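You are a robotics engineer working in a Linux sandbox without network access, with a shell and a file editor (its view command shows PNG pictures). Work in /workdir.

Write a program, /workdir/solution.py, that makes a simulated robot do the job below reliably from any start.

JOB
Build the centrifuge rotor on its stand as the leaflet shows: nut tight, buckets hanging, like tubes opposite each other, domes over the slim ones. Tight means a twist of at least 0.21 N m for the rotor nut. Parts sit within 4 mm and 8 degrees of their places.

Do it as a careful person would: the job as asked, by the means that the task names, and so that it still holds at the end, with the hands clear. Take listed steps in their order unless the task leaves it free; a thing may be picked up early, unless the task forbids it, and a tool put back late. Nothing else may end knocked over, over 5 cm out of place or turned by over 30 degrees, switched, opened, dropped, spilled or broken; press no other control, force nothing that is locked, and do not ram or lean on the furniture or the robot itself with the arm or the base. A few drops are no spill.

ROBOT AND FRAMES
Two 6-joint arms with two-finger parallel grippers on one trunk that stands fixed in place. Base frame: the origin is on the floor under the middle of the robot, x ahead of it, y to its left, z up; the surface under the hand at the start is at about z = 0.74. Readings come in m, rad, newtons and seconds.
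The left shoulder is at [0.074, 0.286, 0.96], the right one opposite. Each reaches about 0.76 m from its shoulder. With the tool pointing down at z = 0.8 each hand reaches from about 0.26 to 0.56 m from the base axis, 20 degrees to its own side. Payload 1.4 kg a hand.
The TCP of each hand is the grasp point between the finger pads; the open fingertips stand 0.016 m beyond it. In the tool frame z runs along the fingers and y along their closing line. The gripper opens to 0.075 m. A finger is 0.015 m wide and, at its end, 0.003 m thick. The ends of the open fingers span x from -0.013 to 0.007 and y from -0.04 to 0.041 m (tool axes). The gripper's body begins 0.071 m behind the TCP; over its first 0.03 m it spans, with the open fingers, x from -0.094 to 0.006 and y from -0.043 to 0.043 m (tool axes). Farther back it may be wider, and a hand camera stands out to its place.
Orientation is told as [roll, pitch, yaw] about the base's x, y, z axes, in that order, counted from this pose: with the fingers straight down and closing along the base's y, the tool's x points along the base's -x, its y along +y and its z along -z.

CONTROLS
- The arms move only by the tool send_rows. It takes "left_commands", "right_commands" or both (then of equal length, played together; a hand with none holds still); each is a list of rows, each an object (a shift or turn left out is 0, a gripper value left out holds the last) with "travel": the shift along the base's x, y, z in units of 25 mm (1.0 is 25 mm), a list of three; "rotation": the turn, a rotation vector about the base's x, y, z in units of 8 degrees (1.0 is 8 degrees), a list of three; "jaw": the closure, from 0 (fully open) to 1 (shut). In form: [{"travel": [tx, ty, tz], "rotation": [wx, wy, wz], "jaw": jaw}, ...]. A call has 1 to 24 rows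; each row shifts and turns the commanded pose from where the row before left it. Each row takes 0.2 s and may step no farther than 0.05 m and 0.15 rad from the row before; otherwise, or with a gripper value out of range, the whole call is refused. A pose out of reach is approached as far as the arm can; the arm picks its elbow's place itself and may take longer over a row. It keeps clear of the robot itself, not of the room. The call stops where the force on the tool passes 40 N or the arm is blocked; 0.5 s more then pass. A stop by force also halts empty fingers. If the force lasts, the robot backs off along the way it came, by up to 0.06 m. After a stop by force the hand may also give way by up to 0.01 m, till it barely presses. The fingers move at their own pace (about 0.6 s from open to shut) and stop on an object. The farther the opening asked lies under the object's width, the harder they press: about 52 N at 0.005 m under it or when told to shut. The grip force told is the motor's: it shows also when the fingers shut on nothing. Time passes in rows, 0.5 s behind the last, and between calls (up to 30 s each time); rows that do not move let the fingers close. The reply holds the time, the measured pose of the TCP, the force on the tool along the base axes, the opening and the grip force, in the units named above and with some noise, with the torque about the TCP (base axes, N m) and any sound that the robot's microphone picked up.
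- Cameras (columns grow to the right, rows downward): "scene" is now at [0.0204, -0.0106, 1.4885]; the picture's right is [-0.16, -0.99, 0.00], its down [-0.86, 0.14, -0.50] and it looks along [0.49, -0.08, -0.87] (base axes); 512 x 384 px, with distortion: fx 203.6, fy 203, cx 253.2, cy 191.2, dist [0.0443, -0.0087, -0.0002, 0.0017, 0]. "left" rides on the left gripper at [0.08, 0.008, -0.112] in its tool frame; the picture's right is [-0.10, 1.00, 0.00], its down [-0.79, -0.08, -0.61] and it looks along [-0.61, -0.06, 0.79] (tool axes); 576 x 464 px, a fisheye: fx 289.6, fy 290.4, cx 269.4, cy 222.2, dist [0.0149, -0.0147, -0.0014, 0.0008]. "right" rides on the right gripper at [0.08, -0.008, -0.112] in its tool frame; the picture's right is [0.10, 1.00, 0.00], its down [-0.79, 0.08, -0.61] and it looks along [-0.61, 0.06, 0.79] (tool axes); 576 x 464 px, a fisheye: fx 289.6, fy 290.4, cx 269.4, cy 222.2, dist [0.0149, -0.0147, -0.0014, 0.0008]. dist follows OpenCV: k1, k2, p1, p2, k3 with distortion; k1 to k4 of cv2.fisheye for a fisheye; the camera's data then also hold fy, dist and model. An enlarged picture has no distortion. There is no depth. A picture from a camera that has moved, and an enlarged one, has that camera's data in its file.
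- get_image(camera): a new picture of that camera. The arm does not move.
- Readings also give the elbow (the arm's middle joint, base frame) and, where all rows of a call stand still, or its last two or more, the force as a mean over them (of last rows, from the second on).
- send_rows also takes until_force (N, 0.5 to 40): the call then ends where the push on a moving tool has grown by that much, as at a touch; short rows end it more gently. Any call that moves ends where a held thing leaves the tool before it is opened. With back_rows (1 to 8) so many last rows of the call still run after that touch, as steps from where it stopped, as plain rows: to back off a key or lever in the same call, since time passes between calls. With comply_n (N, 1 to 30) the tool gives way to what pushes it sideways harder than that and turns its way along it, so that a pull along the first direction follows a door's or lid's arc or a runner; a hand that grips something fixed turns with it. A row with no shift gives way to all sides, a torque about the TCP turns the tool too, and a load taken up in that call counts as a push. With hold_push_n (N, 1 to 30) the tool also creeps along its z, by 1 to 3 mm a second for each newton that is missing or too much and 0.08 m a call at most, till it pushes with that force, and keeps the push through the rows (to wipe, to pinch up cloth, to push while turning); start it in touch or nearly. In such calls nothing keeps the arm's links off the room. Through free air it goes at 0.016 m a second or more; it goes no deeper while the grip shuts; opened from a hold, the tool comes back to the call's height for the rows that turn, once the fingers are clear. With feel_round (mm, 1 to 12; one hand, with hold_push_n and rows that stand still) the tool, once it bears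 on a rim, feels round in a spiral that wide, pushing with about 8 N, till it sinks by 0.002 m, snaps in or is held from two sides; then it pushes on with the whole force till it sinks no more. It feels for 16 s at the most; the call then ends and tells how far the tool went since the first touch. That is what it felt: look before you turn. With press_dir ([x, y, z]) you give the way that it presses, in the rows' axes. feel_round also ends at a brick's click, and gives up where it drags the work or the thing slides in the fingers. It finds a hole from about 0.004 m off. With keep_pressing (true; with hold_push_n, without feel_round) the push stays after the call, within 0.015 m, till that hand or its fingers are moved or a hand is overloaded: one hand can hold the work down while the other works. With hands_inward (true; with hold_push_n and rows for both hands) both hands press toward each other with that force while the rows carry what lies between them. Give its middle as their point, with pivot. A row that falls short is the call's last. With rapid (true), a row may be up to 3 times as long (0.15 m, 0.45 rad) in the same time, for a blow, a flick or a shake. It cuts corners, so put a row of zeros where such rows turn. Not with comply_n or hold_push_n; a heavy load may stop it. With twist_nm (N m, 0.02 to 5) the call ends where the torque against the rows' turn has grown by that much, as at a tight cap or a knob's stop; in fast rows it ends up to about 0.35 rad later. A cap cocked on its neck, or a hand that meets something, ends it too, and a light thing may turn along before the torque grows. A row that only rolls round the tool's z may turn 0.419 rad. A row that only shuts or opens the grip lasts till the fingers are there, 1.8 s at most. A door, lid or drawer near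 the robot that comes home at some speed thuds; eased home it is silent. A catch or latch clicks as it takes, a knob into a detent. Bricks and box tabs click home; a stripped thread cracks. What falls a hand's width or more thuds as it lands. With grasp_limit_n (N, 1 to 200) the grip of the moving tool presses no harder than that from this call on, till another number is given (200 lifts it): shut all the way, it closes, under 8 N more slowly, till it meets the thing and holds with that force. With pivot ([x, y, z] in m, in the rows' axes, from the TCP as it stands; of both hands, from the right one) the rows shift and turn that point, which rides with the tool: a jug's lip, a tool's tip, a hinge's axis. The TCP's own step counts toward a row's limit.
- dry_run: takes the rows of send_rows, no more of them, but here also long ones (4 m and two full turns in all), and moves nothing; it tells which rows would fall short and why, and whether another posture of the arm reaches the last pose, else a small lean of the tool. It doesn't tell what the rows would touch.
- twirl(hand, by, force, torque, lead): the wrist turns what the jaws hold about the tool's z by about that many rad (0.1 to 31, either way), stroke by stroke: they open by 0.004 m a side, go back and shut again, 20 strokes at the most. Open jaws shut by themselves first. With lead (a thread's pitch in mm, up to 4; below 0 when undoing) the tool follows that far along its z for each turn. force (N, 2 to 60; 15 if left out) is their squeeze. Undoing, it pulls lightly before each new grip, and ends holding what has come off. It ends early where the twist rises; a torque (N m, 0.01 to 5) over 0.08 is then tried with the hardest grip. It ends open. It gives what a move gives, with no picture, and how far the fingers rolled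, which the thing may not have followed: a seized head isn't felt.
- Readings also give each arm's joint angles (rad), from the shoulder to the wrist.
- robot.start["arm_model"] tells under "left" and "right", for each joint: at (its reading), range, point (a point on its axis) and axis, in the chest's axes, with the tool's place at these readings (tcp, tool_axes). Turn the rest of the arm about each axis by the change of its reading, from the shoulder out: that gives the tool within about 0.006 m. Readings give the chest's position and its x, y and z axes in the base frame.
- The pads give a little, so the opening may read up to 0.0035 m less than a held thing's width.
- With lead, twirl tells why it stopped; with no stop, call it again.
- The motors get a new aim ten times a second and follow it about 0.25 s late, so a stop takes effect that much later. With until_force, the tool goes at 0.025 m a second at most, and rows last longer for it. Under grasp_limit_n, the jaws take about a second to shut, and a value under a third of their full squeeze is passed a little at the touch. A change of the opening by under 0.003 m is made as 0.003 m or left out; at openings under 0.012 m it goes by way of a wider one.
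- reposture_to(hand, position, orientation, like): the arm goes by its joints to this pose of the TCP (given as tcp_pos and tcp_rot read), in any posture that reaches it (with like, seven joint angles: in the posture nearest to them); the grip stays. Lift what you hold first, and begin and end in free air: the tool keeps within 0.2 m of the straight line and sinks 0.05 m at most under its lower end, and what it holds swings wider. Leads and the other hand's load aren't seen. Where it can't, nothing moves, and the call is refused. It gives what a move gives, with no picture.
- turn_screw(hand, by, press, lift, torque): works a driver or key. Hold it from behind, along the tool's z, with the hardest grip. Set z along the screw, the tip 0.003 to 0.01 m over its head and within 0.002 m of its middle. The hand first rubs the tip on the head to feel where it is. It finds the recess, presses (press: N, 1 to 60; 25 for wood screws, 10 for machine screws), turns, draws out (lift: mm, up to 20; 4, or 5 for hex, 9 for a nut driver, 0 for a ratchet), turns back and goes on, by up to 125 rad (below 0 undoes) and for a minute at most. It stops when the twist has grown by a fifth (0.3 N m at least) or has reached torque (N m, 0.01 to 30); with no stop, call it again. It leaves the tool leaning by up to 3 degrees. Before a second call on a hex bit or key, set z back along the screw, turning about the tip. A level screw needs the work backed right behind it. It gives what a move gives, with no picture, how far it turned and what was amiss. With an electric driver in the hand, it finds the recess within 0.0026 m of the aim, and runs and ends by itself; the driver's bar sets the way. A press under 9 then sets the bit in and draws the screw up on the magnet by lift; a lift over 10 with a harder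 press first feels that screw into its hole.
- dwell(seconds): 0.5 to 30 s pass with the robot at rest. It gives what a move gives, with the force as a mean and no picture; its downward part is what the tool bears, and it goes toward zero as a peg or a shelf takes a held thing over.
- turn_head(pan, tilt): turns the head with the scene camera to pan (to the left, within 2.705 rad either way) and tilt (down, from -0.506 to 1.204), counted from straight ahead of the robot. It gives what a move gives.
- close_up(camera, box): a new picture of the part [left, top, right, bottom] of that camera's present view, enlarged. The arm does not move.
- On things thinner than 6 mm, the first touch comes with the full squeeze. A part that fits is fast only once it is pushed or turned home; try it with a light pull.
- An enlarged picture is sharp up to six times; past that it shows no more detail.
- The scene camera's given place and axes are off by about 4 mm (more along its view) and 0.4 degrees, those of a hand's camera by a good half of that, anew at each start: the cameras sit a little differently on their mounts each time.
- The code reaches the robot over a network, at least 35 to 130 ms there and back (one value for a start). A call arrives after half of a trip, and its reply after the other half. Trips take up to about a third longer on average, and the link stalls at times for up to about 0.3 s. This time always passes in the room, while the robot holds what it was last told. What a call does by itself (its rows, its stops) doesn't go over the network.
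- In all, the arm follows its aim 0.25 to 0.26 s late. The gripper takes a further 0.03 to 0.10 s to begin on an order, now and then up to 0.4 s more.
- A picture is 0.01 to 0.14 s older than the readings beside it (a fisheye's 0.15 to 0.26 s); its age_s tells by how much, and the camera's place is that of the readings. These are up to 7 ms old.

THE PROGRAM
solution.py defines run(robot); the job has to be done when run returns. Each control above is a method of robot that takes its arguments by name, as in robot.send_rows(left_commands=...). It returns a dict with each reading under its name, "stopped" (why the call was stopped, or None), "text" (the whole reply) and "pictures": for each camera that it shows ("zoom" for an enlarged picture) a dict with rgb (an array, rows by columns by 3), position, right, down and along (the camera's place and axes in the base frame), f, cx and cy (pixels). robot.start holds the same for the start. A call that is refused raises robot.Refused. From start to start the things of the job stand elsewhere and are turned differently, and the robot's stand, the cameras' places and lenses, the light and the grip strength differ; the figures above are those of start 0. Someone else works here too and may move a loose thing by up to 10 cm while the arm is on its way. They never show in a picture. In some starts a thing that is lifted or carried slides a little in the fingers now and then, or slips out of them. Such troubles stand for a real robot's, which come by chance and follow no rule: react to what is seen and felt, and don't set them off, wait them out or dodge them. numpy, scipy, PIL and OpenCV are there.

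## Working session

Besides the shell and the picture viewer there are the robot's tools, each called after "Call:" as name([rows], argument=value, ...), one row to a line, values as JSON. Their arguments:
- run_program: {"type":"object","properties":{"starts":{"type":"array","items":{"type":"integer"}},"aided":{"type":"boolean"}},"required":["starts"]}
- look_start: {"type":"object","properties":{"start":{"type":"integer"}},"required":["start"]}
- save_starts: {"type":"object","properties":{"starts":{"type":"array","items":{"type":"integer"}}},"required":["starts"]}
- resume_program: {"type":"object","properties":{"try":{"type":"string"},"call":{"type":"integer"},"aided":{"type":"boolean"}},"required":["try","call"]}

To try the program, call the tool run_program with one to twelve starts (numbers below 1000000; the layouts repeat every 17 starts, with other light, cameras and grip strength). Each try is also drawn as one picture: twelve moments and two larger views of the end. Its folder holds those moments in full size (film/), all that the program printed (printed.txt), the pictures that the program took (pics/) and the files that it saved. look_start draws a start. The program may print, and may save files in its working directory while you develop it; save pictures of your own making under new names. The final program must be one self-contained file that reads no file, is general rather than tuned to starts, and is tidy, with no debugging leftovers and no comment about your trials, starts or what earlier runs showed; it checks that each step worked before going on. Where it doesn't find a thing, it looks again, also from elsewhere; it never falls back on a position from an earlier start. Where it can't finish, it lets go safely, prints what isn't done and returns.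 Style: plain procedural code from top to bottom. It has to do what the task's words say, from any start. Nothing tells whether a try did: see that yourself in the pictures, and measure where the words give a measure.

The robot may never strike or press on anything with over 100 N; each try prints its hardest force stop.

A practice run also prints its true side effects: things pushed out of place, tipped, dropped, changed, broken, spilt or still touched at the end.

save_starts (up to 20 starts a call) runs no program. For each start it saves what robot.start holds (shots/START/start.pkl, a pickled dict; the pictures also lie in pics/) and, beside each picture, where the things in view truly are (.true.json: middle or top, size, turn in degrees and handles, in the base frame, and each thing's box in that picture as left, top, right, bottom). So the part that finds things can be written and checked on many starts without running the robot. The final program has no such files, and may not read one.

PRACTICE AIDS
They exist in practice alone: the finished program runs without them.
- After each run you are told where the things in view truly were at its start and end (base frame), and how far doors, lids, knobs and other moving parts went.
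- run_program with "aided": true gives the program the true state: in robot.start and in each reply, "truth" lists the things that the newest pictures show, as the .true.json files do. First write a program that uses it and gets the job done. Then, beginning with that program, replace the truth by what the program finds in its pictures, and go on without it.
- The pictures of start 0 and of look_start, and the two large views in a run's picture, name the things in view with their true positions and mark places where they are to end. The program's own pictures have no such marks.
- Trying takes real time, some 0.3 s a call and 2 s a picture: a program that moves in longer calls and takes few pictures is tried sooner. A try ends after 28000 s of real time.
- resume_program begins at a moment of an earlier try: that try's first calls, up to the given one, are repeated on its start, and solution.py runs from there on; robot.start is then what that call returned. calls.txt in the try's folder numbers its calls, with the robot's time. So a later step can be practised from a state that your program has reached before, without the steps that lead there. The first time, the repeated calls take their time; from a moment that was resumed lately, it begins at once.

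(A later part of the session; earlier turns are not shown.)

View /workdir/runs/032_start304/film.png

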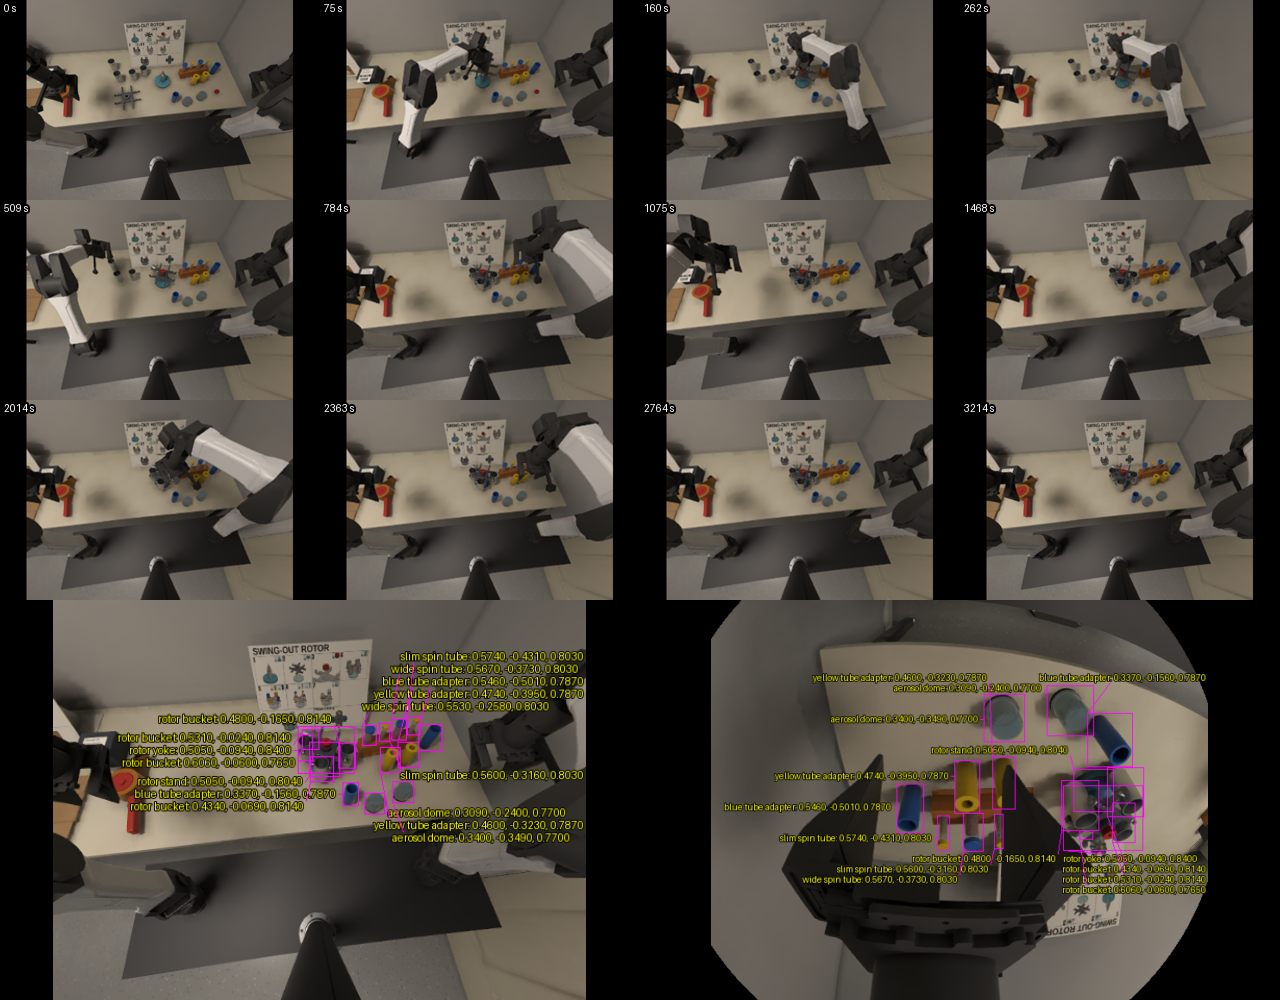

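```bash
cd /workdir && sed -n 260,316p runs/032_start304/log.txt | cut -c1-200; echo ......; sed -n 436,520p runs/032_start304/log.txt | cut -c1-200; for d in runs/032_start3*; do echo $d $(stat -c %y $d/log.txt | cut -c12-19) $(tail -1 $d/log.txt); done
```

```text
== take -> True
== set_in c231 left bucket score1.22 tilt51 take-35 put-35 seat [480.4 -163.6 769.9] axis [0.0 0.0 1.0]
  c232 t451 l n8 d[0.3 0.2 124.4] r[0.0 0.0 -0.0] -> [574.7 50.5 944.6] F[0.6 1.0 -1.5] T[-0.01 -0.02 -0.01] w48.1  
  c233 t453 l n4 d[2.9 -1.6 11.8] r[-1.0 -2.0 0.0] -> [578.2 48.8 958.3] F[1.7 0.4 -0.9] T[0.01 0.01 -0.02] w48.1  
  c234 t455 l n17 d[-108.3 -202.6 31.9] r[-0.1 -0.7 -1.0] -> [551.2 -13.2 1000.4] F[-1.7 0.8 0.1] T[-0.02 0.03 -0.04] w14.2 stopped in row 5 (left hand): the held thing left the tool; the commanded po
  c235 t456 l n1 d[0.0 0.0 0.0] r[0.0 0.0 0.0] -> [551.5 -12.5 999.8] F[-0.1 -0.5 0.4] T[-0.03 0.02 -0.03] w65.2  
== set_in -> False
   OFF bucket [164.7 138.6 2.5] match None
   bucket         est [560.9 -20.0 952.4] lean[-45.0 -0.2] yaw 107.2 | ([0.587, 0.041, 0.784], -109.0, 0, [0.74, 0.828])
   yoke           est [505.0 -92.8 840.2] lean[-0.0 0.1] yaw -19.2 | ([0.505, -0.094, 0.84], -110.0, 0, [0.825, 0.855])
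  c236 t460 l n16 d[-235.7 295.8 41.6] r[13.8 38.7 33.9] -> [310.7 279.2 1039.2] F[0.3 -0.9 -0.2] T[0.00 -0.04 -0.03] w75.1  
L237 l f1385 corr[-0.4 -1.0 -1.3 0.0 0.1 -0.2] st2:86 nu9:91 yo20:87 bu21:3
L238 l f1361 corr[0.1 -0.2 -0.2 0.0 -0.0 -0.0] st2:82 nu9:92 yo20:82 bu22:10
L239 l f942 corr[0.1 -0.0 0.0 -0.0 0.0 0.0] st2:87 bl3:91 ye6:95 nu9:93 wi10:90 sl11:83 yo20:85 bu23:18
L240 l f1016 corr[-0.0 -0.1 -0.6 -0.0 -0.0 0.0] st2:88 bl3:100 ye6:85 nu9:93 wi10:89 sl11:84 wi14:83 sl15:65 yo20:81 bu24:13
L241 l f289 corr[0.3 0.7 0.5 0.0 -0.0 0.0] fi0:92 st2:85 bl3:89 ye6:100 do8:93 nu9:65 wi10:73 sl11:47 wi14:65 bu16:83 bu17:86 bu18:90 yo20:46
L242 l f305 corr[-0.1 0.0 0.0 0.0 -0.0 0.0] 
L243 l f599 corr[-0.0 0.0 -0.0 0.0 0.0 0.0] 
L244 l f467 corr[-0.2 0.0 -0.1 -0.0 -0.0 -0.0] st2:94 bl3:92 ye6:100 do8:90
L245 l f302 corr[0.1 -0.0 -0.2 0.0 -0.0 0.0] st2:100 bl3:89 do7:72 do8:73
L246 l f289 corr[-0.0 0.3 0.1 0.0 -0.0 0.0] fi0:93 st2:88 bl3:87 ye6:100 nu9:68 wi10:74 sl11:52 wi14:60 bu16:86 bu17:87 bu18:91 yo20:49
  c247 t473 l n10 d[-48.1 169.6 -14.6] r[-0.7 6.4 0.0] -> [259.3 449.3 1021.6] F[-0.9 -1.6 -0.3] T[0.02 0.00 -0.02] w75.1  
  c248 t476 r n10 d[48.7 161.3 14.6] r[-1.5 -4.9 0.2] -> [306.5 -280.5 1039.6] F[-0.9 -0.8 -0.8] T[-0.01 0.00 0.06] w74.7  
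L249 r f1675 corr[1.0 0.9 -0.3 0.1 0.0 -0.2] fi1:100 nu9:93 yo20:85 bu25:4
L250 r f1431 corr[0.2 0.1 0.0 -0.0 0.0 -0.0] fi1:100 st2:73 nu9:95 bu18:85 yo20:86 bu26:2
L251 r f1126 corr[-0.0 0.1 -0.1 -0.0 -0.0 -0.0] st2:72 bl3:93 nu9:95 bu18:83 yo20:82 bu27:4
L252 r f1391 corr[0.1 0.0 -0.0 -0.0 0.0 0.0] fi1:100 st2:77 nu9:95 yo20:86 bu28:8
L253 r f289 corr[0.3 -0.1 0.5 0.1 -0.1 0.1] fi1:90 st2:75 bl3:88 bl4:83 ye5:92 ye6:90 do7:73 do8:64 nu9:76 wi10:80 sl11:69 wi14:72 bu16:74 bu17:79 bu18:69 yo20:54
L254 r f1252 corr[0.1 -0.3 -0.3 0.0 0.0 0.0] fi1:100 st2:75 wi10:84 yo20:85
L255 r f1158 corr[0.2 -0.6 -0.3 0.0 0.0 0.0] fi1:78 ye5:80 ye6:92 wi10:81 sl11:78 wi14:89
L256 r f1135 corr[0.1 0.1 0.2 0.0 -0.0 0.0] fi1:100 st2:78 ye6:89 wi10:82 sl11:89 yo20:86
L257 r f933 corr[0.1 0.0 -0.1 -0.0 0.0 0.0] st2:83 bl3:96 nu9:95 bu16:90 bu17:69 bu18:77 yo20:81
L258 r f289 corr[0.2 0.5 0.2 0.1 -0.1 0.0] fi1:91 st2:76 bl3:90 bl4:86 ye5:94 ye6:92 do7:72 do8:69 nu9:77 wi10:82 sl11:69 wi14:75 bu16:74 bu17:80 bu18:73 yo20:53
  c259 t489 r n10 d[-48.6 -160.4 -16.1] r[1.6 4.7 -0.3] -> [262.3 -448.8 1022.0] F[-0.8 0.9 -0.4] T[-0.02 0.00 0.02] w74.7  
  c260 t492 l n15 d[66.6 -326.6 -3.8] r[-2.2 -9.0 -28.6] -> [331.2 121.9 1019.6] F[1.3 -0.4 1.1] T[0.02 0.03 -0.02] w75.1  
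L261 l f1834 corr[-0.0 -0.3 -1.0 -0.0 0.1 0.1] fi0:100 nu9:92 yo20:85 bu29:9
L262 l f1586 corr[0.1 -0.4 -0.0 -0.0 -0.0 0.0] st2:83 nu9:95 yo20:85 bu30:13
L263 l f1360 corr[-0.1 -0.0 0.0 0.0 -0.0 0.0] fi0:93 st2:72 nu9:92 yo20:84 bu31:13
L264 l f1602 corr[0.1 -0.1 -0.0 -0.0 0.0 0.0] fi0:95 st2:76 ye6:90 nu9:94 yo20:89
L265 l f289 corr[0.1 0.4 0.5 -0.0 -0.0 0.1] fi0:84 st2:85 bl3:88 ye5:78 ye6:88 do7:75 do8:63 nu9:72 bu16:81 bu17:89 bu18:79 yo20:52
L266 l f1279 corr[-0.2 -0.3 -0.3 0.0 0.0 -0.0] st2:84 nu9:93 yo20:84
L267 l f289 corr[0.1 0.2 0.2 -0.0 -0.0 0.0] fi0:83 st2:84 bl3:85 ye5:80 ye6:87 do7:74 do8:65 nu9:73 bu16:80 bu17:90 bu18:77 yo20:52 bu33:64
== take c267 left bucket score0.97 tilt52 take-20 put-70 seat [480.9 -163.9 770.1] axis [0.0 0.0 1.0]
  c268 t509 l n16 d[329.6 153.4 -130.7] r[-15.5 -32.0 8.6] -> [656.0 282.1 890.7] F[-0.9 0.4 1.0] T[0.00 0.01 0.00] w65.5  
L269 l f289 corr[-0.9 -1.3 2.4 -0.1 -0.1 -0.1] bu16:69 bu17:73 bu18:64 bu33:90
  c270 t512 l n6 d[8.4 5.1 -42.2] r[-0.0 -0.1 -0.2] -> [667.1 287.0 853.1] F[0.8 0.1 0.9] T[0.01 0.08 -0.01] w65.5  
L271 l f429 corr[0.2 -0.2 -0.3 0.0 0.1 0.1] bu17:82
  c272 t514 l n4 d[-4.4 -0.4 -19.5] r[0.1 0.6 0.0] -> [663.6 286.3 835.0] F[0.3 0.1 1.0] T[0.02 0.03 0.02] w65.5  
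L273 l f430 corr[0.1 0.2 -0.0 -0.0 -0.0 0.1] bu17:81
  c274 t516 l n4 d[-0.8 -0.3 -3.7] r[0.1 0.1 0.0] -> [663.2 286.5 832.4] F[0.2 0.1 0.8] T[0.00 0.02 -0.04] w65.5  
  c275 t517 l n4 d[-0.2 -0.3 -1.1] r[0.2 0.2 0.1] -> [662.3 286.1 829.7] F[-0.2 -0.5 0.7] T[0.03 0.00 0.02] w65.5  
  c276 t519 l n4 d[0.7 0.0 1.6] r[0.1 0.1 0.1] -> [662.2 286.6 829.4] F[-1.0 -1.0 0.0] T[0.00 -0.01 0.00] w65.5  
  c277 t520 l n4 d[0.8 -0.5 1.9] r[-0.3 -0.2 -0.3] -> [662.0 286.4 829.5] F[-0.5 -0.4 -0.6] T[-0.01 -0.02 0.00] w65.5  
  c278 t522 l n4 d[1.0 -0.3 1.8] r[-0.3 -0.2 -0.0] -> [662.9 286.3 830.9] F[-0.7 0.3 -0.2] T[-0.01 -0.03 0.01] w65.5  
  c279 t523 l n1 d[0.0 0.0 0.0] r[0.0 0.0 0.0] -> [662.8 285.5 831.0] F[-0.8 0.1 -0.6] T[0.05 0.04 0.00] w49.1  
== take -> True
== set_in c279 left bucket score0.97 tilt52 take-20 put-70 seat [481.0 -163.8 770.1] axis [0.0 0.0 1.0]
......
== set_in -> True
   OFF bucket [0.9 -0.1 0.1] match 0.8264840182648402
   bucket         est [434.0 -67.9 813.8] lean[0.0 -0.0] yaw 160.7 | ([0.434, -0.069, 0.814], -20.0, 0, [0.77, 0.858])
   yoke           est [505.5 -91.8 840.2] lean[-0.0 0.0] yaw -19.1 | ([0.505, -0.094, 0.84], -110.0, 0, [0.825, 0.855])
  c373 t686 l n21 d[-162.5 519.8 121.3] r[3.1 30.5 9.3] -> [261.8 447.5 1024.2] F[-1.7 -0.1 -0.7] T[0.00 0.00 0.00] w75.1  
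  c374 t690 r n19 d[314.9 344.5 -129.1] r[9.4 -30.1 36.5] -> [571.6 -89.3 901.0] F[-1.1 -0.6 0.0] T[0.00 0.05 0.01] w74.7  
L375 r f634 corr[-0.7 -0.7 -0.1 -0.2 0.1 -0.2] nu9:100 bu18:81 yo20:93 bu33:72
  c376 t692 r n4 d[0.0 -0.0 11.1] r[-0.0 0.0 -0.0] -> [572.9 -89.6 908.2] F[0.2 -0.6 -0.7] T[0.01 0.00 -0.01] w74.7  
  c377 t697 r n19 d[-315.6 -344.0 117.8] r[-8.9 30.0 -35.3] -> [262.0 -448.1 1022.2] F[0.1 1.0 -2.0] T[0.00 0.03 0.00] w74.7  
  c378 t699 l n10 d[46.5 -167.1 14.2] r[0.7 -5.7 0.0] -> [307.7 282.6 1039.9] F[-0.1 -0.1 0.3] T[-0.01 0.00 -0.02] w75.1  
L379 l f1403 corr[-0.1 0.2 0.7 0.0 0.0 0.1] st2:87 nu9:94 bu16:90 bu17:89 bu18:87 yo20:83 bu34:4
L380 l f289 corr[0.1 0.0 0.1 -0.0 -0.0 0.0] fi0:96 st2:64 bl3:87 ye6:100 do8:94 nu9:69 wi10:70 sl11:49 wi14:67 bu16:78 bu17:68 bu18:72 yo20:46
L381 l f303 corr[-0.0 -0.0 0.0 0.0 -0.0 -0.0] 
L382 l f531 corr[0.1 -0.1 0.2 -0.0 -0.0 -0.0] st2:78 bl3:80 bu16:91
L383 l f619 corr[-0.0 -0.0 0.0 0.0 -0.0 -0.0] 
L384 l f299 corr[-0.3 -0.0 0.0 0.0 -0.0 -0.0] bl3:89 do7:73 do8:72 bu16:74
L385 l f289 corr[0.1 0.3 0.0 0.0 0.0 0.0] fi0:96 st2:68 bl3:84 ye6:100 do8:90 nu9:70 wi10:73 sl11:50 wi14:67 sl15:50 bu16:80 bu17:69 bu18:71 yo20:47
  c386 t712 l n10 d[-46.0 166.0 -18.0] r[-0.4 6.1 -0.2] -> [260.1 448.2 1022.4] F[-0.9 -0.3 -0.3] T[-0.02 -0.01 -0.01] w75.1  
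  c387 t714 r n10 d[47.3 158.8 15.8] r[-2.7 -4.0 -0.2] -> [307.4 -281.6 1037.1] F[-0.6 0.5 -0.8] T[0.03 0.06 0.01] w74.7  
L388 r f1656 corr[0.1 1.5 -0.7 0.1 0.0 0.0] fi1:93 nu9:94 bu17:94 bu18:65 yo20:85
L389 r f289 corr[-0.1 -0.0 0.5 0.1 -0.1 0.1] fi1:87 st2:51 bl3:90 bl4:84 ye5:89 ye6:92 do7:73 do8:68 nu9:68 wi10:82 sl11:73 wi14:79 bu16:68 bu17:69 bu18:70 yo20:48
L390 r f1114 corr[0.2 -0.3 -0.2 0.0 0.0 0.0] fi1:89 st2:48 ye6:26 wi10:85 sl11:86 bu17:88 yo20:75
L391 r f1159 corr[0.1 -0.3 -0.3 0.0 -0.0 0.0] fi1:91 ye5:90 ye6:95 wi10:80 sl11:78 wi14:87 bu17:80
L392 r f588 corr[-0.0 0.1 0.0 -0.0 -0.0 0.0] st2:48 bl3:92 ye6:95 do8:76 bu16:76 bu17:90 yo20:57
L393 r f1324 corr[0.0 0.0 -0.1 0.0 0.0 -0.0] fi1:93 ye5:85 ye6:95 wi10:82 sl11:76 wi14:85
L394 r f289 corr[0.1 0.3 0.5 0.1 -0.1 0.1] fi1:88 st2:56 bl3:89 bl4:80 ye5:90 ye6:86 do7:71 do8:64 nu9:71 wi10:82 sl11:70 wi14:75 bu16:72 bu17:72 bu18:75 yo20:44
  c395 t727 r n10 d[-47.4 -160.2 -13.6] r[1.9 4.2 -0.5] -> [260.2 -447.6 1023.7] F[-0.9 0.8 -1.3] T[0.05 -0.03 -0.01] w74.7  
  c396 t731 l n15 d[65.8 -325.8 -4.0] r[-2.4 -9.1 -28.8] -> [329.9 122.6 1020.6] F[-0.2 0.9 0.1] T[0.00 -0.01 -0.01] w75.1  
L397 l f1842 corr[0.1 -0.9 -0.8 0.1 0.1 0.0] fi0:100 nu9:93 bu16:97 bu18:90 yo20:83 bu36:10
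L398 l f289 corr[0.2 0.4 0.4 -0.1 -0.0 0.0] fi0:83 st2:70 bl3:86 ye5:81 ye6:89 do7:73 do8:65 nu9:74 bu16:69 bu18:72 yo20:50
L399 l f551 corr[-0.3 -0.1 -0.2 0.0 0.0 -0.0] bl3:91 do7:79 do8:72
L400 l f547 corr[0.1 -0.1 0.0 -0.0 -0.0 -0.0] st2:79 bl3:91 do8:72 bu16:95 bu18:88
L401 l f963 corr[0.0 -0.4 -0.4 0.0 0.0 -0.0] bl3:92 ye5:94 ye6:89 do7:73 do8:73
L402 l f1265 corr[-0.0 -0.0 0.0 0.0 -0.0 0.0] fi0:95 bu18:90
L403 l f289 corr[0.3 0.3 0.4 -0.0 -0.0 0.0] fi0:83 st2:77 bl3:85 ye5:80 ye6:86 do7:73 do8:63 nu9:79 bu16:72 bu18:71 yo20:51
  c404 t744 l n15 d[-65.9 325.6 1.6] r[2.2 8.9 28.6] -> [260.5 447.2 1018.7] F[-0.7 -1.0 -1.2] T[-0.01 0.01 -0.03] w75.1  
  c405 t748 r n15 d[72.4 311.3 -6.2] r[0.8 -7.6 29.0] -> [329.3 -122.6 1019.6] F[-1.0 0.4 -1.5] T[0.00 -0.01 0.03] w74.7  
L406 r f1391 corr[0.2 0.1 -0.4 -0.1 0.1 -0.1] fi1:97 nu9:98 bu17:98 yo20:82 bu37:6
L407 r f289 corr[-0.6 0.1 0.8 0.1 -0.0 0.1] fi1:94 st2:54 bl3:97 ye5:77 ye6:88 nu9:89 wi10:80 sl11:78 wi14:85 bu16:69 bu17:70 bu18:70 yo20:57
L408 r f552 corr[0.1 -0.5 -0.0 0.1 0.0 0.0] ye5:88 ye6:91 do8:100 wi10:81 sl11:89 wi14:89 bu17:90 yo20:70
L409 r f581 corr[0.1 -0.1 0.1 0.0 0.0 0.0] ye5:89 ye6:91 wi10:83 sl11:88 wi14:88 sl15:81
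L410 r f854 corr[-0.1 -0.0 -0.1 -0.0 -0.0 0.0] fi1:97 ye6:76 wi10:80 sl11:88 bu17:89 yo20:76
L411 r f546 corr[0.1 -0.0 0.0 -0.0 -0.0 -0.0] bu16:75 yo20:50
L412 r f289 corr[-0.2 0.4 0.4 0.0 -0.1 0.0] fi1:93 st2:59 bl3:96 ye5:73 ye6:86 nu9:93 wi10:80 sl11:78 wi14:84 sl15:83 bu16:73 bu17:74 bu18:74 yo20:57
  c413 t761 r n15 d[-72.3 -310.9 2.0] r[-0.8 8.0 -28.8] -> [261.7 -448.6 1019.8] F[-0.5 0.0 -1.3] T[-0.03 0.02 -0.01] w74.7  
  c414 t764 l n11 d[137.1 -178.9 17.0] r[0.2 -26.4 0.1] -> [398.9 271.3 1042.1] F[-0.3 0.0 -0.3] T[0.01 -0.01 -0.02] w75.1  
L415 l f882 corr[-0.5 -0.3 0.5 0.1 0.1 -0.1] st2:74 nu9:94 wi10:86 bu16:83 bu17:88 bu18:80 yo20:82 bu38:0
L416 l f289 corr[0.2 -0.0 0.0 -0.0 -0.0 0.0] fi0:93 st2:64 nu9:77 wi10:76 bu16:81 bu17:80 bu18:75 yo20:48
L417 l f662 corr[-0.1 -0.2 -0.4 -0.0 0.0 -0.0] st2:76 nu9:91 bu16:80 bu18:81 yo20:82
L418 l f966 corr[-0.0 -0.0 -0.0 0.0 0.0 -0.0] 
L419 l f289 corr[0.2 0.0 0.1 -0.0 -0.0 0.0] fi0:93 st2:64 nu9:76 wi10:76 bu16:80 bu17:75 bu18:77 yo20:48
  c420 t773 l n11 d[-136.0 180.5 -16.9] r[0.1 26.8 0.1] -> [263.2 448.8 1019.4] F[-0.5 -0.6 -0.3] T[0.02 -0.02 0.00] w75.1  
  c421 t776 r n11 d[139.8 167.6 13.0] r[-2.1 -25.0 -0.3] -> [398.2 -272.7 1039.3] F[0.3 -1.0 0.5] T[0.04 -0.02 -0.02] w74.7  
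L422 r f1174 corr[-0.0 0.5 -0.9 -0.1 0.1 -0.2] nu9:92 bu17:95 bu18:73 yo20:86 bu39:4
L423 r f289 corr[-0.4 0.3 0.7 0.1 -0.0 0.1] fi1:92 st2:68 bl4:83 ye5:85 ye6:90 nu9:87 wi10:83 sl11:77 wi14:82 sl15:77 bu16:73 bu17:77 bu18:65 yo20:56
L424 r f761 corr[0.0 -0.5 -0.4 0.0 0.0 0.0] ye5:87 ye6:93 wi10:86 sl11:86 wi14:87 bu17:95 yo20:75
L425 r f952 corr[0.0 0.1 -0.2 -0.0 0.0 -0.0] st2:44 nu9:93 bu17:91 bu18:71 yo20:86
L426 r f1008 corr[0.1 -0.0 -0.1 0.0 0.0 0.0] ye5:98 ye6:97 wi10:63 sl11:77 wi14:82 sl15:86
L427 r f954 corr[0.0 0.1 -0.1 -0.0 0.0 0.0] st2:57 nu9:93 bu16:98 bu17:93 bu18:74 yo20:85
L428 r f289 corr[-0.2 0.3 0.4 0.0 -0.0 0.0] fi1:92 st2:70 bl4:84 ye5:83 ye6:89 nu9:85 wi10:84 sl11:80 wi14:81 sl15:76 bu16:74 bu17:73 bu18:70 yo20:53
  c429 t789 r n11 d[-139.3 -166.8 -10.5] r[2.4 24.8 0.1] -> [262.7 -447.6 1021.7] F[-0.3 0.2 -1.2] T[0.00 0.01 0.00] w74.7  
  c430 t792 l n10 d[14.6 -177.2 -27.2] r[0.8 5.1 -0.3] -> [277.7 271.1 993.8] F[0.5 0.3 0.1] T[-0.04 0.02 -0.01] w75.1  
L431 l f1243 corr[-0.8 0.3 0.3 0.0 0.0 0.0] nu9:96 bu16:87 bu17:90 bu18:82 yo20:84 bu40:8
L432 l f289 corr[0.2 0.1 0.1 0.0 -0.0 0.0] fi0:96 st2:63 bl3:85 ye6:87 do8:87 nu9:69 wi10:72 sl11:57 wi14:62 sl15:23 bu16:81 bu17:61 bu18:56 yo20:50
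L433 l f659 corr[-0.0 -0.0 -0.0 0.0 0.0 -0.0] 
L434 l f514 corr[-0.0 0.0 -0.0 0.0 0.0 -0.0] 
L435 l f303 corr[-0.0 -0.1 -0.1 0.0 0.0 -0.0] 
L436 l f488 corr[-0.1 -0.3 -0.2 -0.0 -0.0 -0.0] bl3:90 do7:75 do8:71 bu16:91
L437 l f289 corr[0.1 0.1 0.0 0.0 0.0 0.0] fi0:96 st2:57 bl3:88 ye6:89 do8:82 nu9:68 wi10:72 sl11:55 wi14:62 sl15:30 bu16:77 bu17:65 bu18:57 yo20:51
  c438 t804 l n10 d[-14.7 176.9 26.2] r[-1.0 -4.8 0.2] -> [259.5 447.3 1019.4] F[-0.2 -0.9 -0.5] T[0.02 0.01 0.03] w75.1  
  c439 t807 r n10 d[16.7 168.5 -27.9] r[-2.0 6.8 0.5] -> [279.3 -270.6 993.1] F[1.7 -0.3 0.2] T[0.03 0.04 0.00] w74.7  
L440 r f1544 corr[-0.3 -0.1 -0.2 -0.1 0.0 0.1] fi1:95 bu17:90 yo20:72
L441 r f289 corr[0.1 -0.2 0.5 0.1 0.0 0.0] fi1:86 bl3:93 bl4:100 ye6:91 do7:69 do8:63 wi10:73 bu16:80 bu17:79 yo20:43
L442 r f581 corr[-0.1 0.1 -0.2 -0.0 -0.0 -0.0] bl3:88 do7:88 do8:69
L443 r f1142 corr[0.0 -0.1 -0.2 -0.0 0.0 -0.0] fi1:95 ye6:35 wi10:77 bu17:90 yo20:68
L444 r f1072 corr[-0.1 0.0 -0.1 -0.0 -0.0 0.0] fi1:95 bl3:94 ye6:40 wi10:76 bu17:92 yo20:68
L445 r f289 corr[-0.2 -0.1 0.4 0.0 -0.0 0.0] fi1:83 bl3:91 bl4:100 ye6:91 do7:68 do8:59 wi10:78 bu16:82 bu17:82 yo20:46
  c446 t818 r n10 d[-18.1 -169.4 25.5] r[1.8 -6.6 -0.4] -> [260.1 -449.1 1019.6] F[-0.1 0.7 0.0] T[-0.05 -0.03 0.00] w74.7  
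  c447 t820 l n8 d[69.8 -8.5 8.8] r[-2.5 -8.9 -17.4] -> [327.7 442.0 1031.1] F[-0.1 -0.4 -0.4] T[0.01 0.02 0.03] w75.1  
L448 l f1704 corr[-0.3 1.1 -0.8 0.2 0.0 0.0] st2:87 nu9:94 wi10:86 bu16:84 bu18:75 yo20:83 bu42:1
L449 l f289 corr[-0.0 0.0 0.2 -0.0 -0.1 0.1] fi0:94 st2:54 bl3:85 bl4:67 ye5:68 ye6:73 do8:94 nu9:62 wi10:63 sl11:44 wi14:45 sl15:25 bu16:72 bu17:46 bu18:64 yo20:43
L450 l f512 corr[0.0 0.1 0.1 0.0 0.0 -0.0] bl3:100
L451 l f305 corr[0.1 -0.0 0.0 0.0 -0.0 -0.0] 
L452 l f757 corr[0.0 -0.0 0.1 0.0 -0.0 -0.0] 
L453 l f289 corr[0.3 0.2 0.2 -0.0 -0.0 0.0] fi0:94 st2:56 bl3:86 bl4:66 ye5:68 ye6:75 do8:94 nu9:65 wi10:61 sl11:37 wi14:49 sl15:28 bu16:75 bu17:43 bu18:68 yo20:40
runs/032_start300 13:24:02 rss 252 cpu 87
runs/032_start301 13:27:30 rss 305 cpu 166
runs/032_start302 13:15:31 rss 242 cpu 69
runs/032_start303 13:20:41 rss 244 cpu 78
runs/032_start304 14:29:49 rss 243 cpu 1693
runs/032_start305 13:21:19 rss 270 cpu 86
runs/032_start306 13:17:26 rss 271 cpu 70
runs/032_start307 13:18:16 rss 245 cpu 76
runs/032_start308 13:16:13 rss 248 cpu 71
runs/032_start309 13:19:40 rss 246 cpu 78
runs/032_start310 13:18:01 rss 244 cpu 75
runs/032_start311 13:15:45 rss 243 cpu 72
```

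```bash
cd /workdir && cat tools/hook.py; cat tools/lg.py; cat tools/dev.py; cat tools/t_rec.py
```

```text
"""dev wrapper: logs, overlays, checkpoints"""
from dev import *
import os
cv2.setNumThreads(1)
D=dict(n=0,looks=0,truth=None,verbose=True)
class Spy:
    def __init__(s,robot): s.r=robot; s.start=robot.start; s.Refused=robot.Refused
    def __getattr__(s,name):
        f=getattr(s.r,name)
        def g(**k):
            r=f(**k); D['n']+=1
            if r.get('truth') is not None and r.get('pictures'): D['truth']=r['truth']
            if name=='send_rows':
                h='left' if 'left_commands' in k else 'right'; rows=k[h+'_commands']; M.note(r)
                pickle.dump((D['n'],h,k,{a:b for a,b in r.items() if a not in('pictures','truth')},(M.held_by(h) or {}).get('kind')),open('moves.pkl','ab'))
                tr=np.sum([q['travel'] for q in rows],0)*25; ro=np.sum([q['rotation'] for q in rows],0)*8
                log('  c%d t%.0f %s n%d d%s r%s -> %s F%s T%s w%.1f %s %s'%(D['n'],r['t'],h[0],len(rows),f1(tr),f1(ro),f1(M.tool_now(h)[:3,3]*1e3),f1(r[h+'_contact_force']),f2(r[h+'_torque']),r[h+'_grip_width']*1e3,r['stopped'] or '',' '.join(l for l in r['text'].split('\n') if not(l.startswith(('t:','left_','right_','chest','head')) or 'joints allow' in l))))
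            return r
        return g
def f1(v): return '['+' '.join('%.1f'%x for x in v)+']'
def f2(v): return '['+' '.join('%.2f'%x for x in v)+']'
def log(s):
    with open('log.txt','a') as f: f.write(s+'\n')
def truth_of(t):
    P=M.point_on(t,500*t['height']); c=[q for q in D['truth'] or [] if NAMES.get(q['name'])==t['kind']]
    if not c: return None
    return min(c,key=lambda q:np.linalg.norm(np.array(q['centre'])-P))
def state(t):
    q=truth_of(t); s='%s%d:%s'%(t['kind'][:2],t['slot'].start//6-9,'-' if t['match'] is None else int(t['match']*100))
    return s,q
def install(robot,resume=None):
    spy=Spy(robot)
    if resume:
        M.world.update(pickle.load(open(resume,'rb'))); M.world['robot']=spy; D['n']=M.world['calls']; M.note(robot.start if 'left_tcp_pos' in robot.start else M.world['reply']); [t.update(M.SHAPES[t['kind']]) for t in M.world['things']]
    else: M.begin(spy)
    if resume: upgrade(os.path.dirname(resume))
    look=M.look
    def spied(side,*a,**k):
        os.makedirs('lk',exist_ok=True); st=pickle.dumps({k:v for k,v in M.world.items() if k not in('robot','reply')}|{'reply':{k:v for k,v in M.world['reply'].items() if k!='pictures'}})
        t0=time.time(); T0=M.tool_now(side); pic=look(side,*a,**k); pickle.dump((st,side,{k:v for k,v in pic.items() if k not in('smooth','gx','gy','free','fields','side','reading')},D['truth']),open('lk/%d.pkl'%D['n'],'wb'))
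        T=M.viewpoint(pic)[0]
        vis=[t for t in M.world['things'] if t['match'] is not None and t['hand'] in(None,side)]
        log('L%d %s f%d corr%s %s'%(D['n'],side[0],pic['f'],f1(M.twist_between(T0,T)*np.r_[[1e3]*3,[57.3]*3]),' '.join(state(t)[0] for t in vis)))
        h=M.held_by(side)
        if h:
            q=truth_of(h); P=T@h['pose']
            log('     held %s at %s lean%s yaw%.1f inhand%s %s'%(h['kind'],f1(M.point_on(h,500*h['height'])*1e3),f1(P[:2,2]*57.3),np.degrees(M.yaw_of(P)),f1(np.r_[M.placed(h['pose'],np.array([[0,0,h['height']]]))[0]*1e3,np.degrees(np.arctan2(-h['pose'][0,2],-h['pose'][2,2])),h['pose'][1,2]*57.3]),q and (q['centre'],q['yaw'],q['tilt'])))
        os.makedirs('ov',exist_ok=True); cv2.imwrite('ov/%04d.jpg'%D['n'],overlay(pic),[1,88])
        return pic
    M.look=spied
    for name in ('take','set_in'):
        def wrap(f,name):
            def g(plan):
                checkpoint(); log('== %s c%d %s %s score%.2f tilt%d take%d put%d'%(name,D['n'],plan['side'],plan['thing']['kind'],plan['score'],np.degrees(np.arccos(-plan['grip'][2,2])),M.heading_of(plan['grip'])*57.3,plan['put']*57.3)+(' LYING' if M.fallen(plan['thing']) else '')+' seat %s axis %s'%(f1(M.seat_pose(plan['seat'])[:3,3]*1e3),f1(plan['seat']['lean'][:,2])))
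                M.world['plan']=plan; r=f(plan); log('== %s -> %s'%(name,r))
                if name=='set_in': log('   OFF %s %s match %s'%(plan['thing']['kind'],f1(M.off_seat(plan['thing'],plan['seat'],700*plan['thing']['height'])),plan['thing']['match'])); compare([plan['thing'],plan['seat']['support']])
                return r
            return g
        setattr(M,name,wrap(getattr(M,name),name))
def checkpoint():
    os.makedirs('ck',exist_ok=True); M.world['calls']=D['n']
    pickle.dump({k:v for k,v in M.world.items() if k!='robot'},open('ck/%d.pkl'%D['n'],'wb'))
def compare(things=None):
    for t in things or M.world['things'][2:]:
        q=truth_of(t); P=M.point_on(t,500*t['height'])
        log('   %-14s est %s lean%s yaw %.1f | %s'%(t['kind'],f1(P*1e3),f1(t['pose'][:2,2]*57.3),np.degrees(M.yaw_of(t['pose'])),q and (q['centre'],q['yaw'],q['tilt'],q['foot_top_z'])))
import sys,re
run,a,b=sys.argv[1],int(sys.argv[2]),int(sys.argv[3]); c=0; w=int(sys.argv[4]) if len(sys.argv)>4 else 190
for l in open('/workdir/runs/%s/log.txt'%run):
    m=re.match(r'(?:  c|L)(\d+)',l)
    if m: c=int(m.group(1))
    if a<=c<=b: print(re.sub(r' t\d+ | stops so far.*| T\[.*?\]',' ',l.rstrip())[:w])
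import sys; sys.path.insert(0,'/workdir')
import numpy as np, cv2, pickle, time
import main as M
np.set_printoptions(precision=2,suppress=True,linewidth=200)
NAMES={'rotor stand':'stand','rotor yoke':'yoke','rotor nut':'nut','rotor bucket':'bucket','yellow tube adapter':'yellow adapter','blue tube adapter':'blue adapter','slim spin tube':'slim tube','wide spin tube':'wide tube','aerosol dome':'dome'}
class Fake:
    def __init__(s,start): s.start=start
def truth_things(lists):
    seen={}
    for L in lists:
        for t in L or []:
            if t['name'] in NAMES: seen[(t['name'],tuple(t['centre']))]=t
    return [(NAMES[t['name']],M.frame([t['centre'][0],t['centre'][1],t['foot_top_z'][0]],M.turned(np.radians(t['yaw'])))) for t in seen.values()]
def overlay(pic,sc=1.0,things=None,mask=True):
    im=np.clip((pic['rgb'][:,:,::-1]/255.)**0.75*255,0,255).astype(np.uint8)
    im=cv2.resize(im,None,fx=sc,fy=sc,interpolation=cv2.INTER_CUBIC)
    if mask:
        cs,_=cv2.findContours(cv2.resize((pic['free']>0.5).astype(np.uint8),None,fx=sc,fy=sc,interpolation=cv2.INTER_NEAREST),cv2.RETR_LIST,cv2.CHAIN_APPROX_SIMPLE); cv2.drawContours(im,cs,-1,(120,60,60),1)
    for t,e in M.in_view(pic,things or M.world['things']):
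        u,n,own,_=M.linearised(pic,t,e); k=max(1,.35e-3*np.median(np.linalg.norm(own[:,0,:3],axis=1))); o,f=M.edge_offsets(pic,u,n,1.5*k)
        for q,ok in zip(u,f&(abs(o)<1.5*k)):
            cv2.circle(im,tuple(np.round(((q+.5)*sc-.5)*16).astype(int)),14,(0,255,0) if ok else (255,0,255),-1,cv2.LINE_AA,4)
        if t['match'] is not None: cv2.putText(im,'%d'%(t['match']*100),tuple((u.mean(0)*sc).astype(int)),0,0.45,(0,255,255),1)
    return im
def grid(ims,cols):
    h=max(i.shape[0] for i in ims);w=max(i.shape[1] for i in ims);G=np.zeros((-(-len(ims)//cols)*h,cols*w,3),np.uint8)
    for k,i in enumerate(ims): G[k//cols*h:k//cols*h+i.shape[0],k%cols*w:k%cols*w+i.shape[1]]=i
    return G
WH={}
def whites(run):
    import re
    if run not in WH:
        WH[run]={}; log=open('/workdir/runs/%s/log.txt'%run).read(); w={}
        for sd in 'lr':
            m=re.search(r'^L(\d+) %s f2[89]\d'%sd,log,re.M)
            if m:
                M.world['white']=w; pic,_=replay0(run,int(m.group(1))); M.world['white']=w; M.table_colour(pic)
        WH[run]=w
    return dict(WH[run])
def replay(run,n):
    w=whites(run); r=replay0(run,n); M.world['white']=w; return r
def replay0(run,n):
    st,side,pic,truth=pickle.load(open('/workdir/runs/%s/lk/%d.pkl'%(run,n),'rb')); M.world.update(pickle.loads(st)); M.world.setdefault('failed grips',[]); M.world.setdefault('white',{})
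    for t in M.world['things']: t.update(M.SHAPES[t['kind']])
    pic=M.prepare(side,pic); M.loosen_arm(side,pic['reading'])
    return pic,truth
def plot(x,y,cols=None,w=800,h=170,title='',line=True):
    im=np.full((h,w,3),255,np.uint8); x=np.asarray(x,float); y=np.asarray(y,float); lo,hi=np.percentile(y,[0.5,99.5]); pad=(hi-lo)*.08+1e-9; lo-=pad; hi+=pad
    X=(40+(x-x.min())/(np.ptp(x)+1e-9)*(w-50)).astype(int); Y=((hi-y)/(hi-lo)*h).astype(int)
    st=10**np.floor(np.log10((hi-lo)/2.5)); st*=(1,2,5)[min(2,int((hi-lo)/st/9))]
    for v in np.arange(np.ceil(lo/st)*st,hi,st):
        yy=int((hi-v)/(hi-lo)*h); cv2.line(im,(38,yy),(w,yy),(225,225,225)); cv2.putText(im,'%.3g'%round(v,6),(0,yy+4),0,.35,(0,0,0))
    if line: cv2.polylines(im,[np.c_[X,Y].astype(np.int32)],False,(200,200,200))
    for k in range(len(X)): cv2.circle(im,(int(X[k]),int(Y[k])),2,(0,0,0) if cols is None else tuple(map(int,cols[k])),-1)
    cv2.putText(im,'%s x:%.3g..%.3g'%(title,x.min(),x.max()),(45,11),0,.4,(0,100,0)); im[-1]=0; return im

def upgrade(ckdir):
    import glob
    if 'white' not in M.world:
        keep=dict(M.world); w=whites(ckdir.split('/')[-2]); M.world.clear(); M.world.update(keep,white=w)
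    M.world.setdefault('mishap',True); M.world.setdefault('failed grips',[]); M.world.setdefault('seats',[]); M.world.setdefault('white',{})
    if 'homes' in M.world: return
    f=sorted(glob.glob(ckdir+'/*.pkl'),key=lambda f:int(f.split('/')[-1][:-4]))[1]; w=pickle.load(open(f,'rb'))
    M.world['homes']={t['slot'].start:(t['kind'],t['pose'][:3,3]) for t in w['things'] if not t['hand']}; M.world['mishap']=True
from dev import *
import sys,resource
run,ck,kind=sys.argv[1],sys.argv[2],sys.argv[3]
M.world.update(pickle.load(open('/workdir/runs/%s/ck/%s.pkl'%(run,ck),'rb'))); upgrade('/workdir/runs/%s/ck'%run)
for t in M.world['things']:
    t.update(M.SHAPES[t['kind']])
    if t['hand'] and t['kind']!='fingers': M.forget(t)
for t in M.of_kind(kind):
    if M.lacking(kind): break
    if M.loose(t): M.forget(t)
rng=np.random.default_rng(int(sys.argv[4]) if len(sys.argv)>4 else 0); P=M.SHAPES[kind]; n=0
def desc(side,T):
    h=M.heading_of(T); x=M.turned(-h)@T[:3,2]; return 'tilt%4d head%5d'%(np.degrees(np.arctan2(x[0],-x[2])),np.degrees(M.wrapped(h-M.outward(side,T[:3,3]))))
while n<14:
    mid=np.array([rng.uniform(.38,.62),rng.uniform(-.3,-.05) if kind!='bucket' else rng.uniform(-.05,.25),M.TABLE+P['radius']]); psi=rng.uniform(-np.pi,np.pi)
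    pose=M.frame(mid,M.turned(psi)@M.ON_ITS_SIDE)@M.frame(-P['height']/2*M.UP)
    if M.gaps(M.placed(pose,np.outer([0,.5,1],M.UP)*P['height']),M.columns()[:-1])[0].min()<P['radius']: continue
    n+=1; th=M.add_thing(kind,pose,(1,1,1,1)); out='%s psi%5d:'%(mid[:2],np.degrees(psi))
    for k in range(3):
        t0=time.time(); p=M.plan_move(M.plan_recovery,th); side=p['side']; A=M.resting_pose(th)@p['grip']; goal=M.frame(M.seat_pose(p['seat'])[:3,3],p['seat']['lean']); B=goal@p['grip']
        cl=M.clearance(A,M.gap_for(kind),[th]); ra=M.posture(side,A)[2]
        th.update(hand=side,pose=np.linalg.inv(p['grip'])); B=M.carry_pose(p,0)
        w=M.way_between(side,A,M.raised(B,.029)); need=w[:,2,3]+M.lift_needed(side,w); hs=[min(need[:k+2].max(),need[max(k-1,0):].max()) for k in range(len(w))]
        path=np.array([M.raised(q,h-q[2,3]) for q,h in zip(w,hs)])
        out+='\n      %s s%5.2f take %s cl%3d r%5.2f -> %s at %s put %s  path room %.2f top %.3f %.1fs'%(side[0],p['score'],desc(side,A),cl*1e3,ra,'UP ' if goal[2,2]>.5 else 'lay',goal[:2,3],desc(side,B),M.posture(side,path)[2].min(),max(hs),time.time()-t0)
        th.update(hand=None,pose=goal)
        if goal[2,2]>.5: break
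    print(out); M.forget(th)
print(resource.getrusage(0).ru_maxrss/1024)
```

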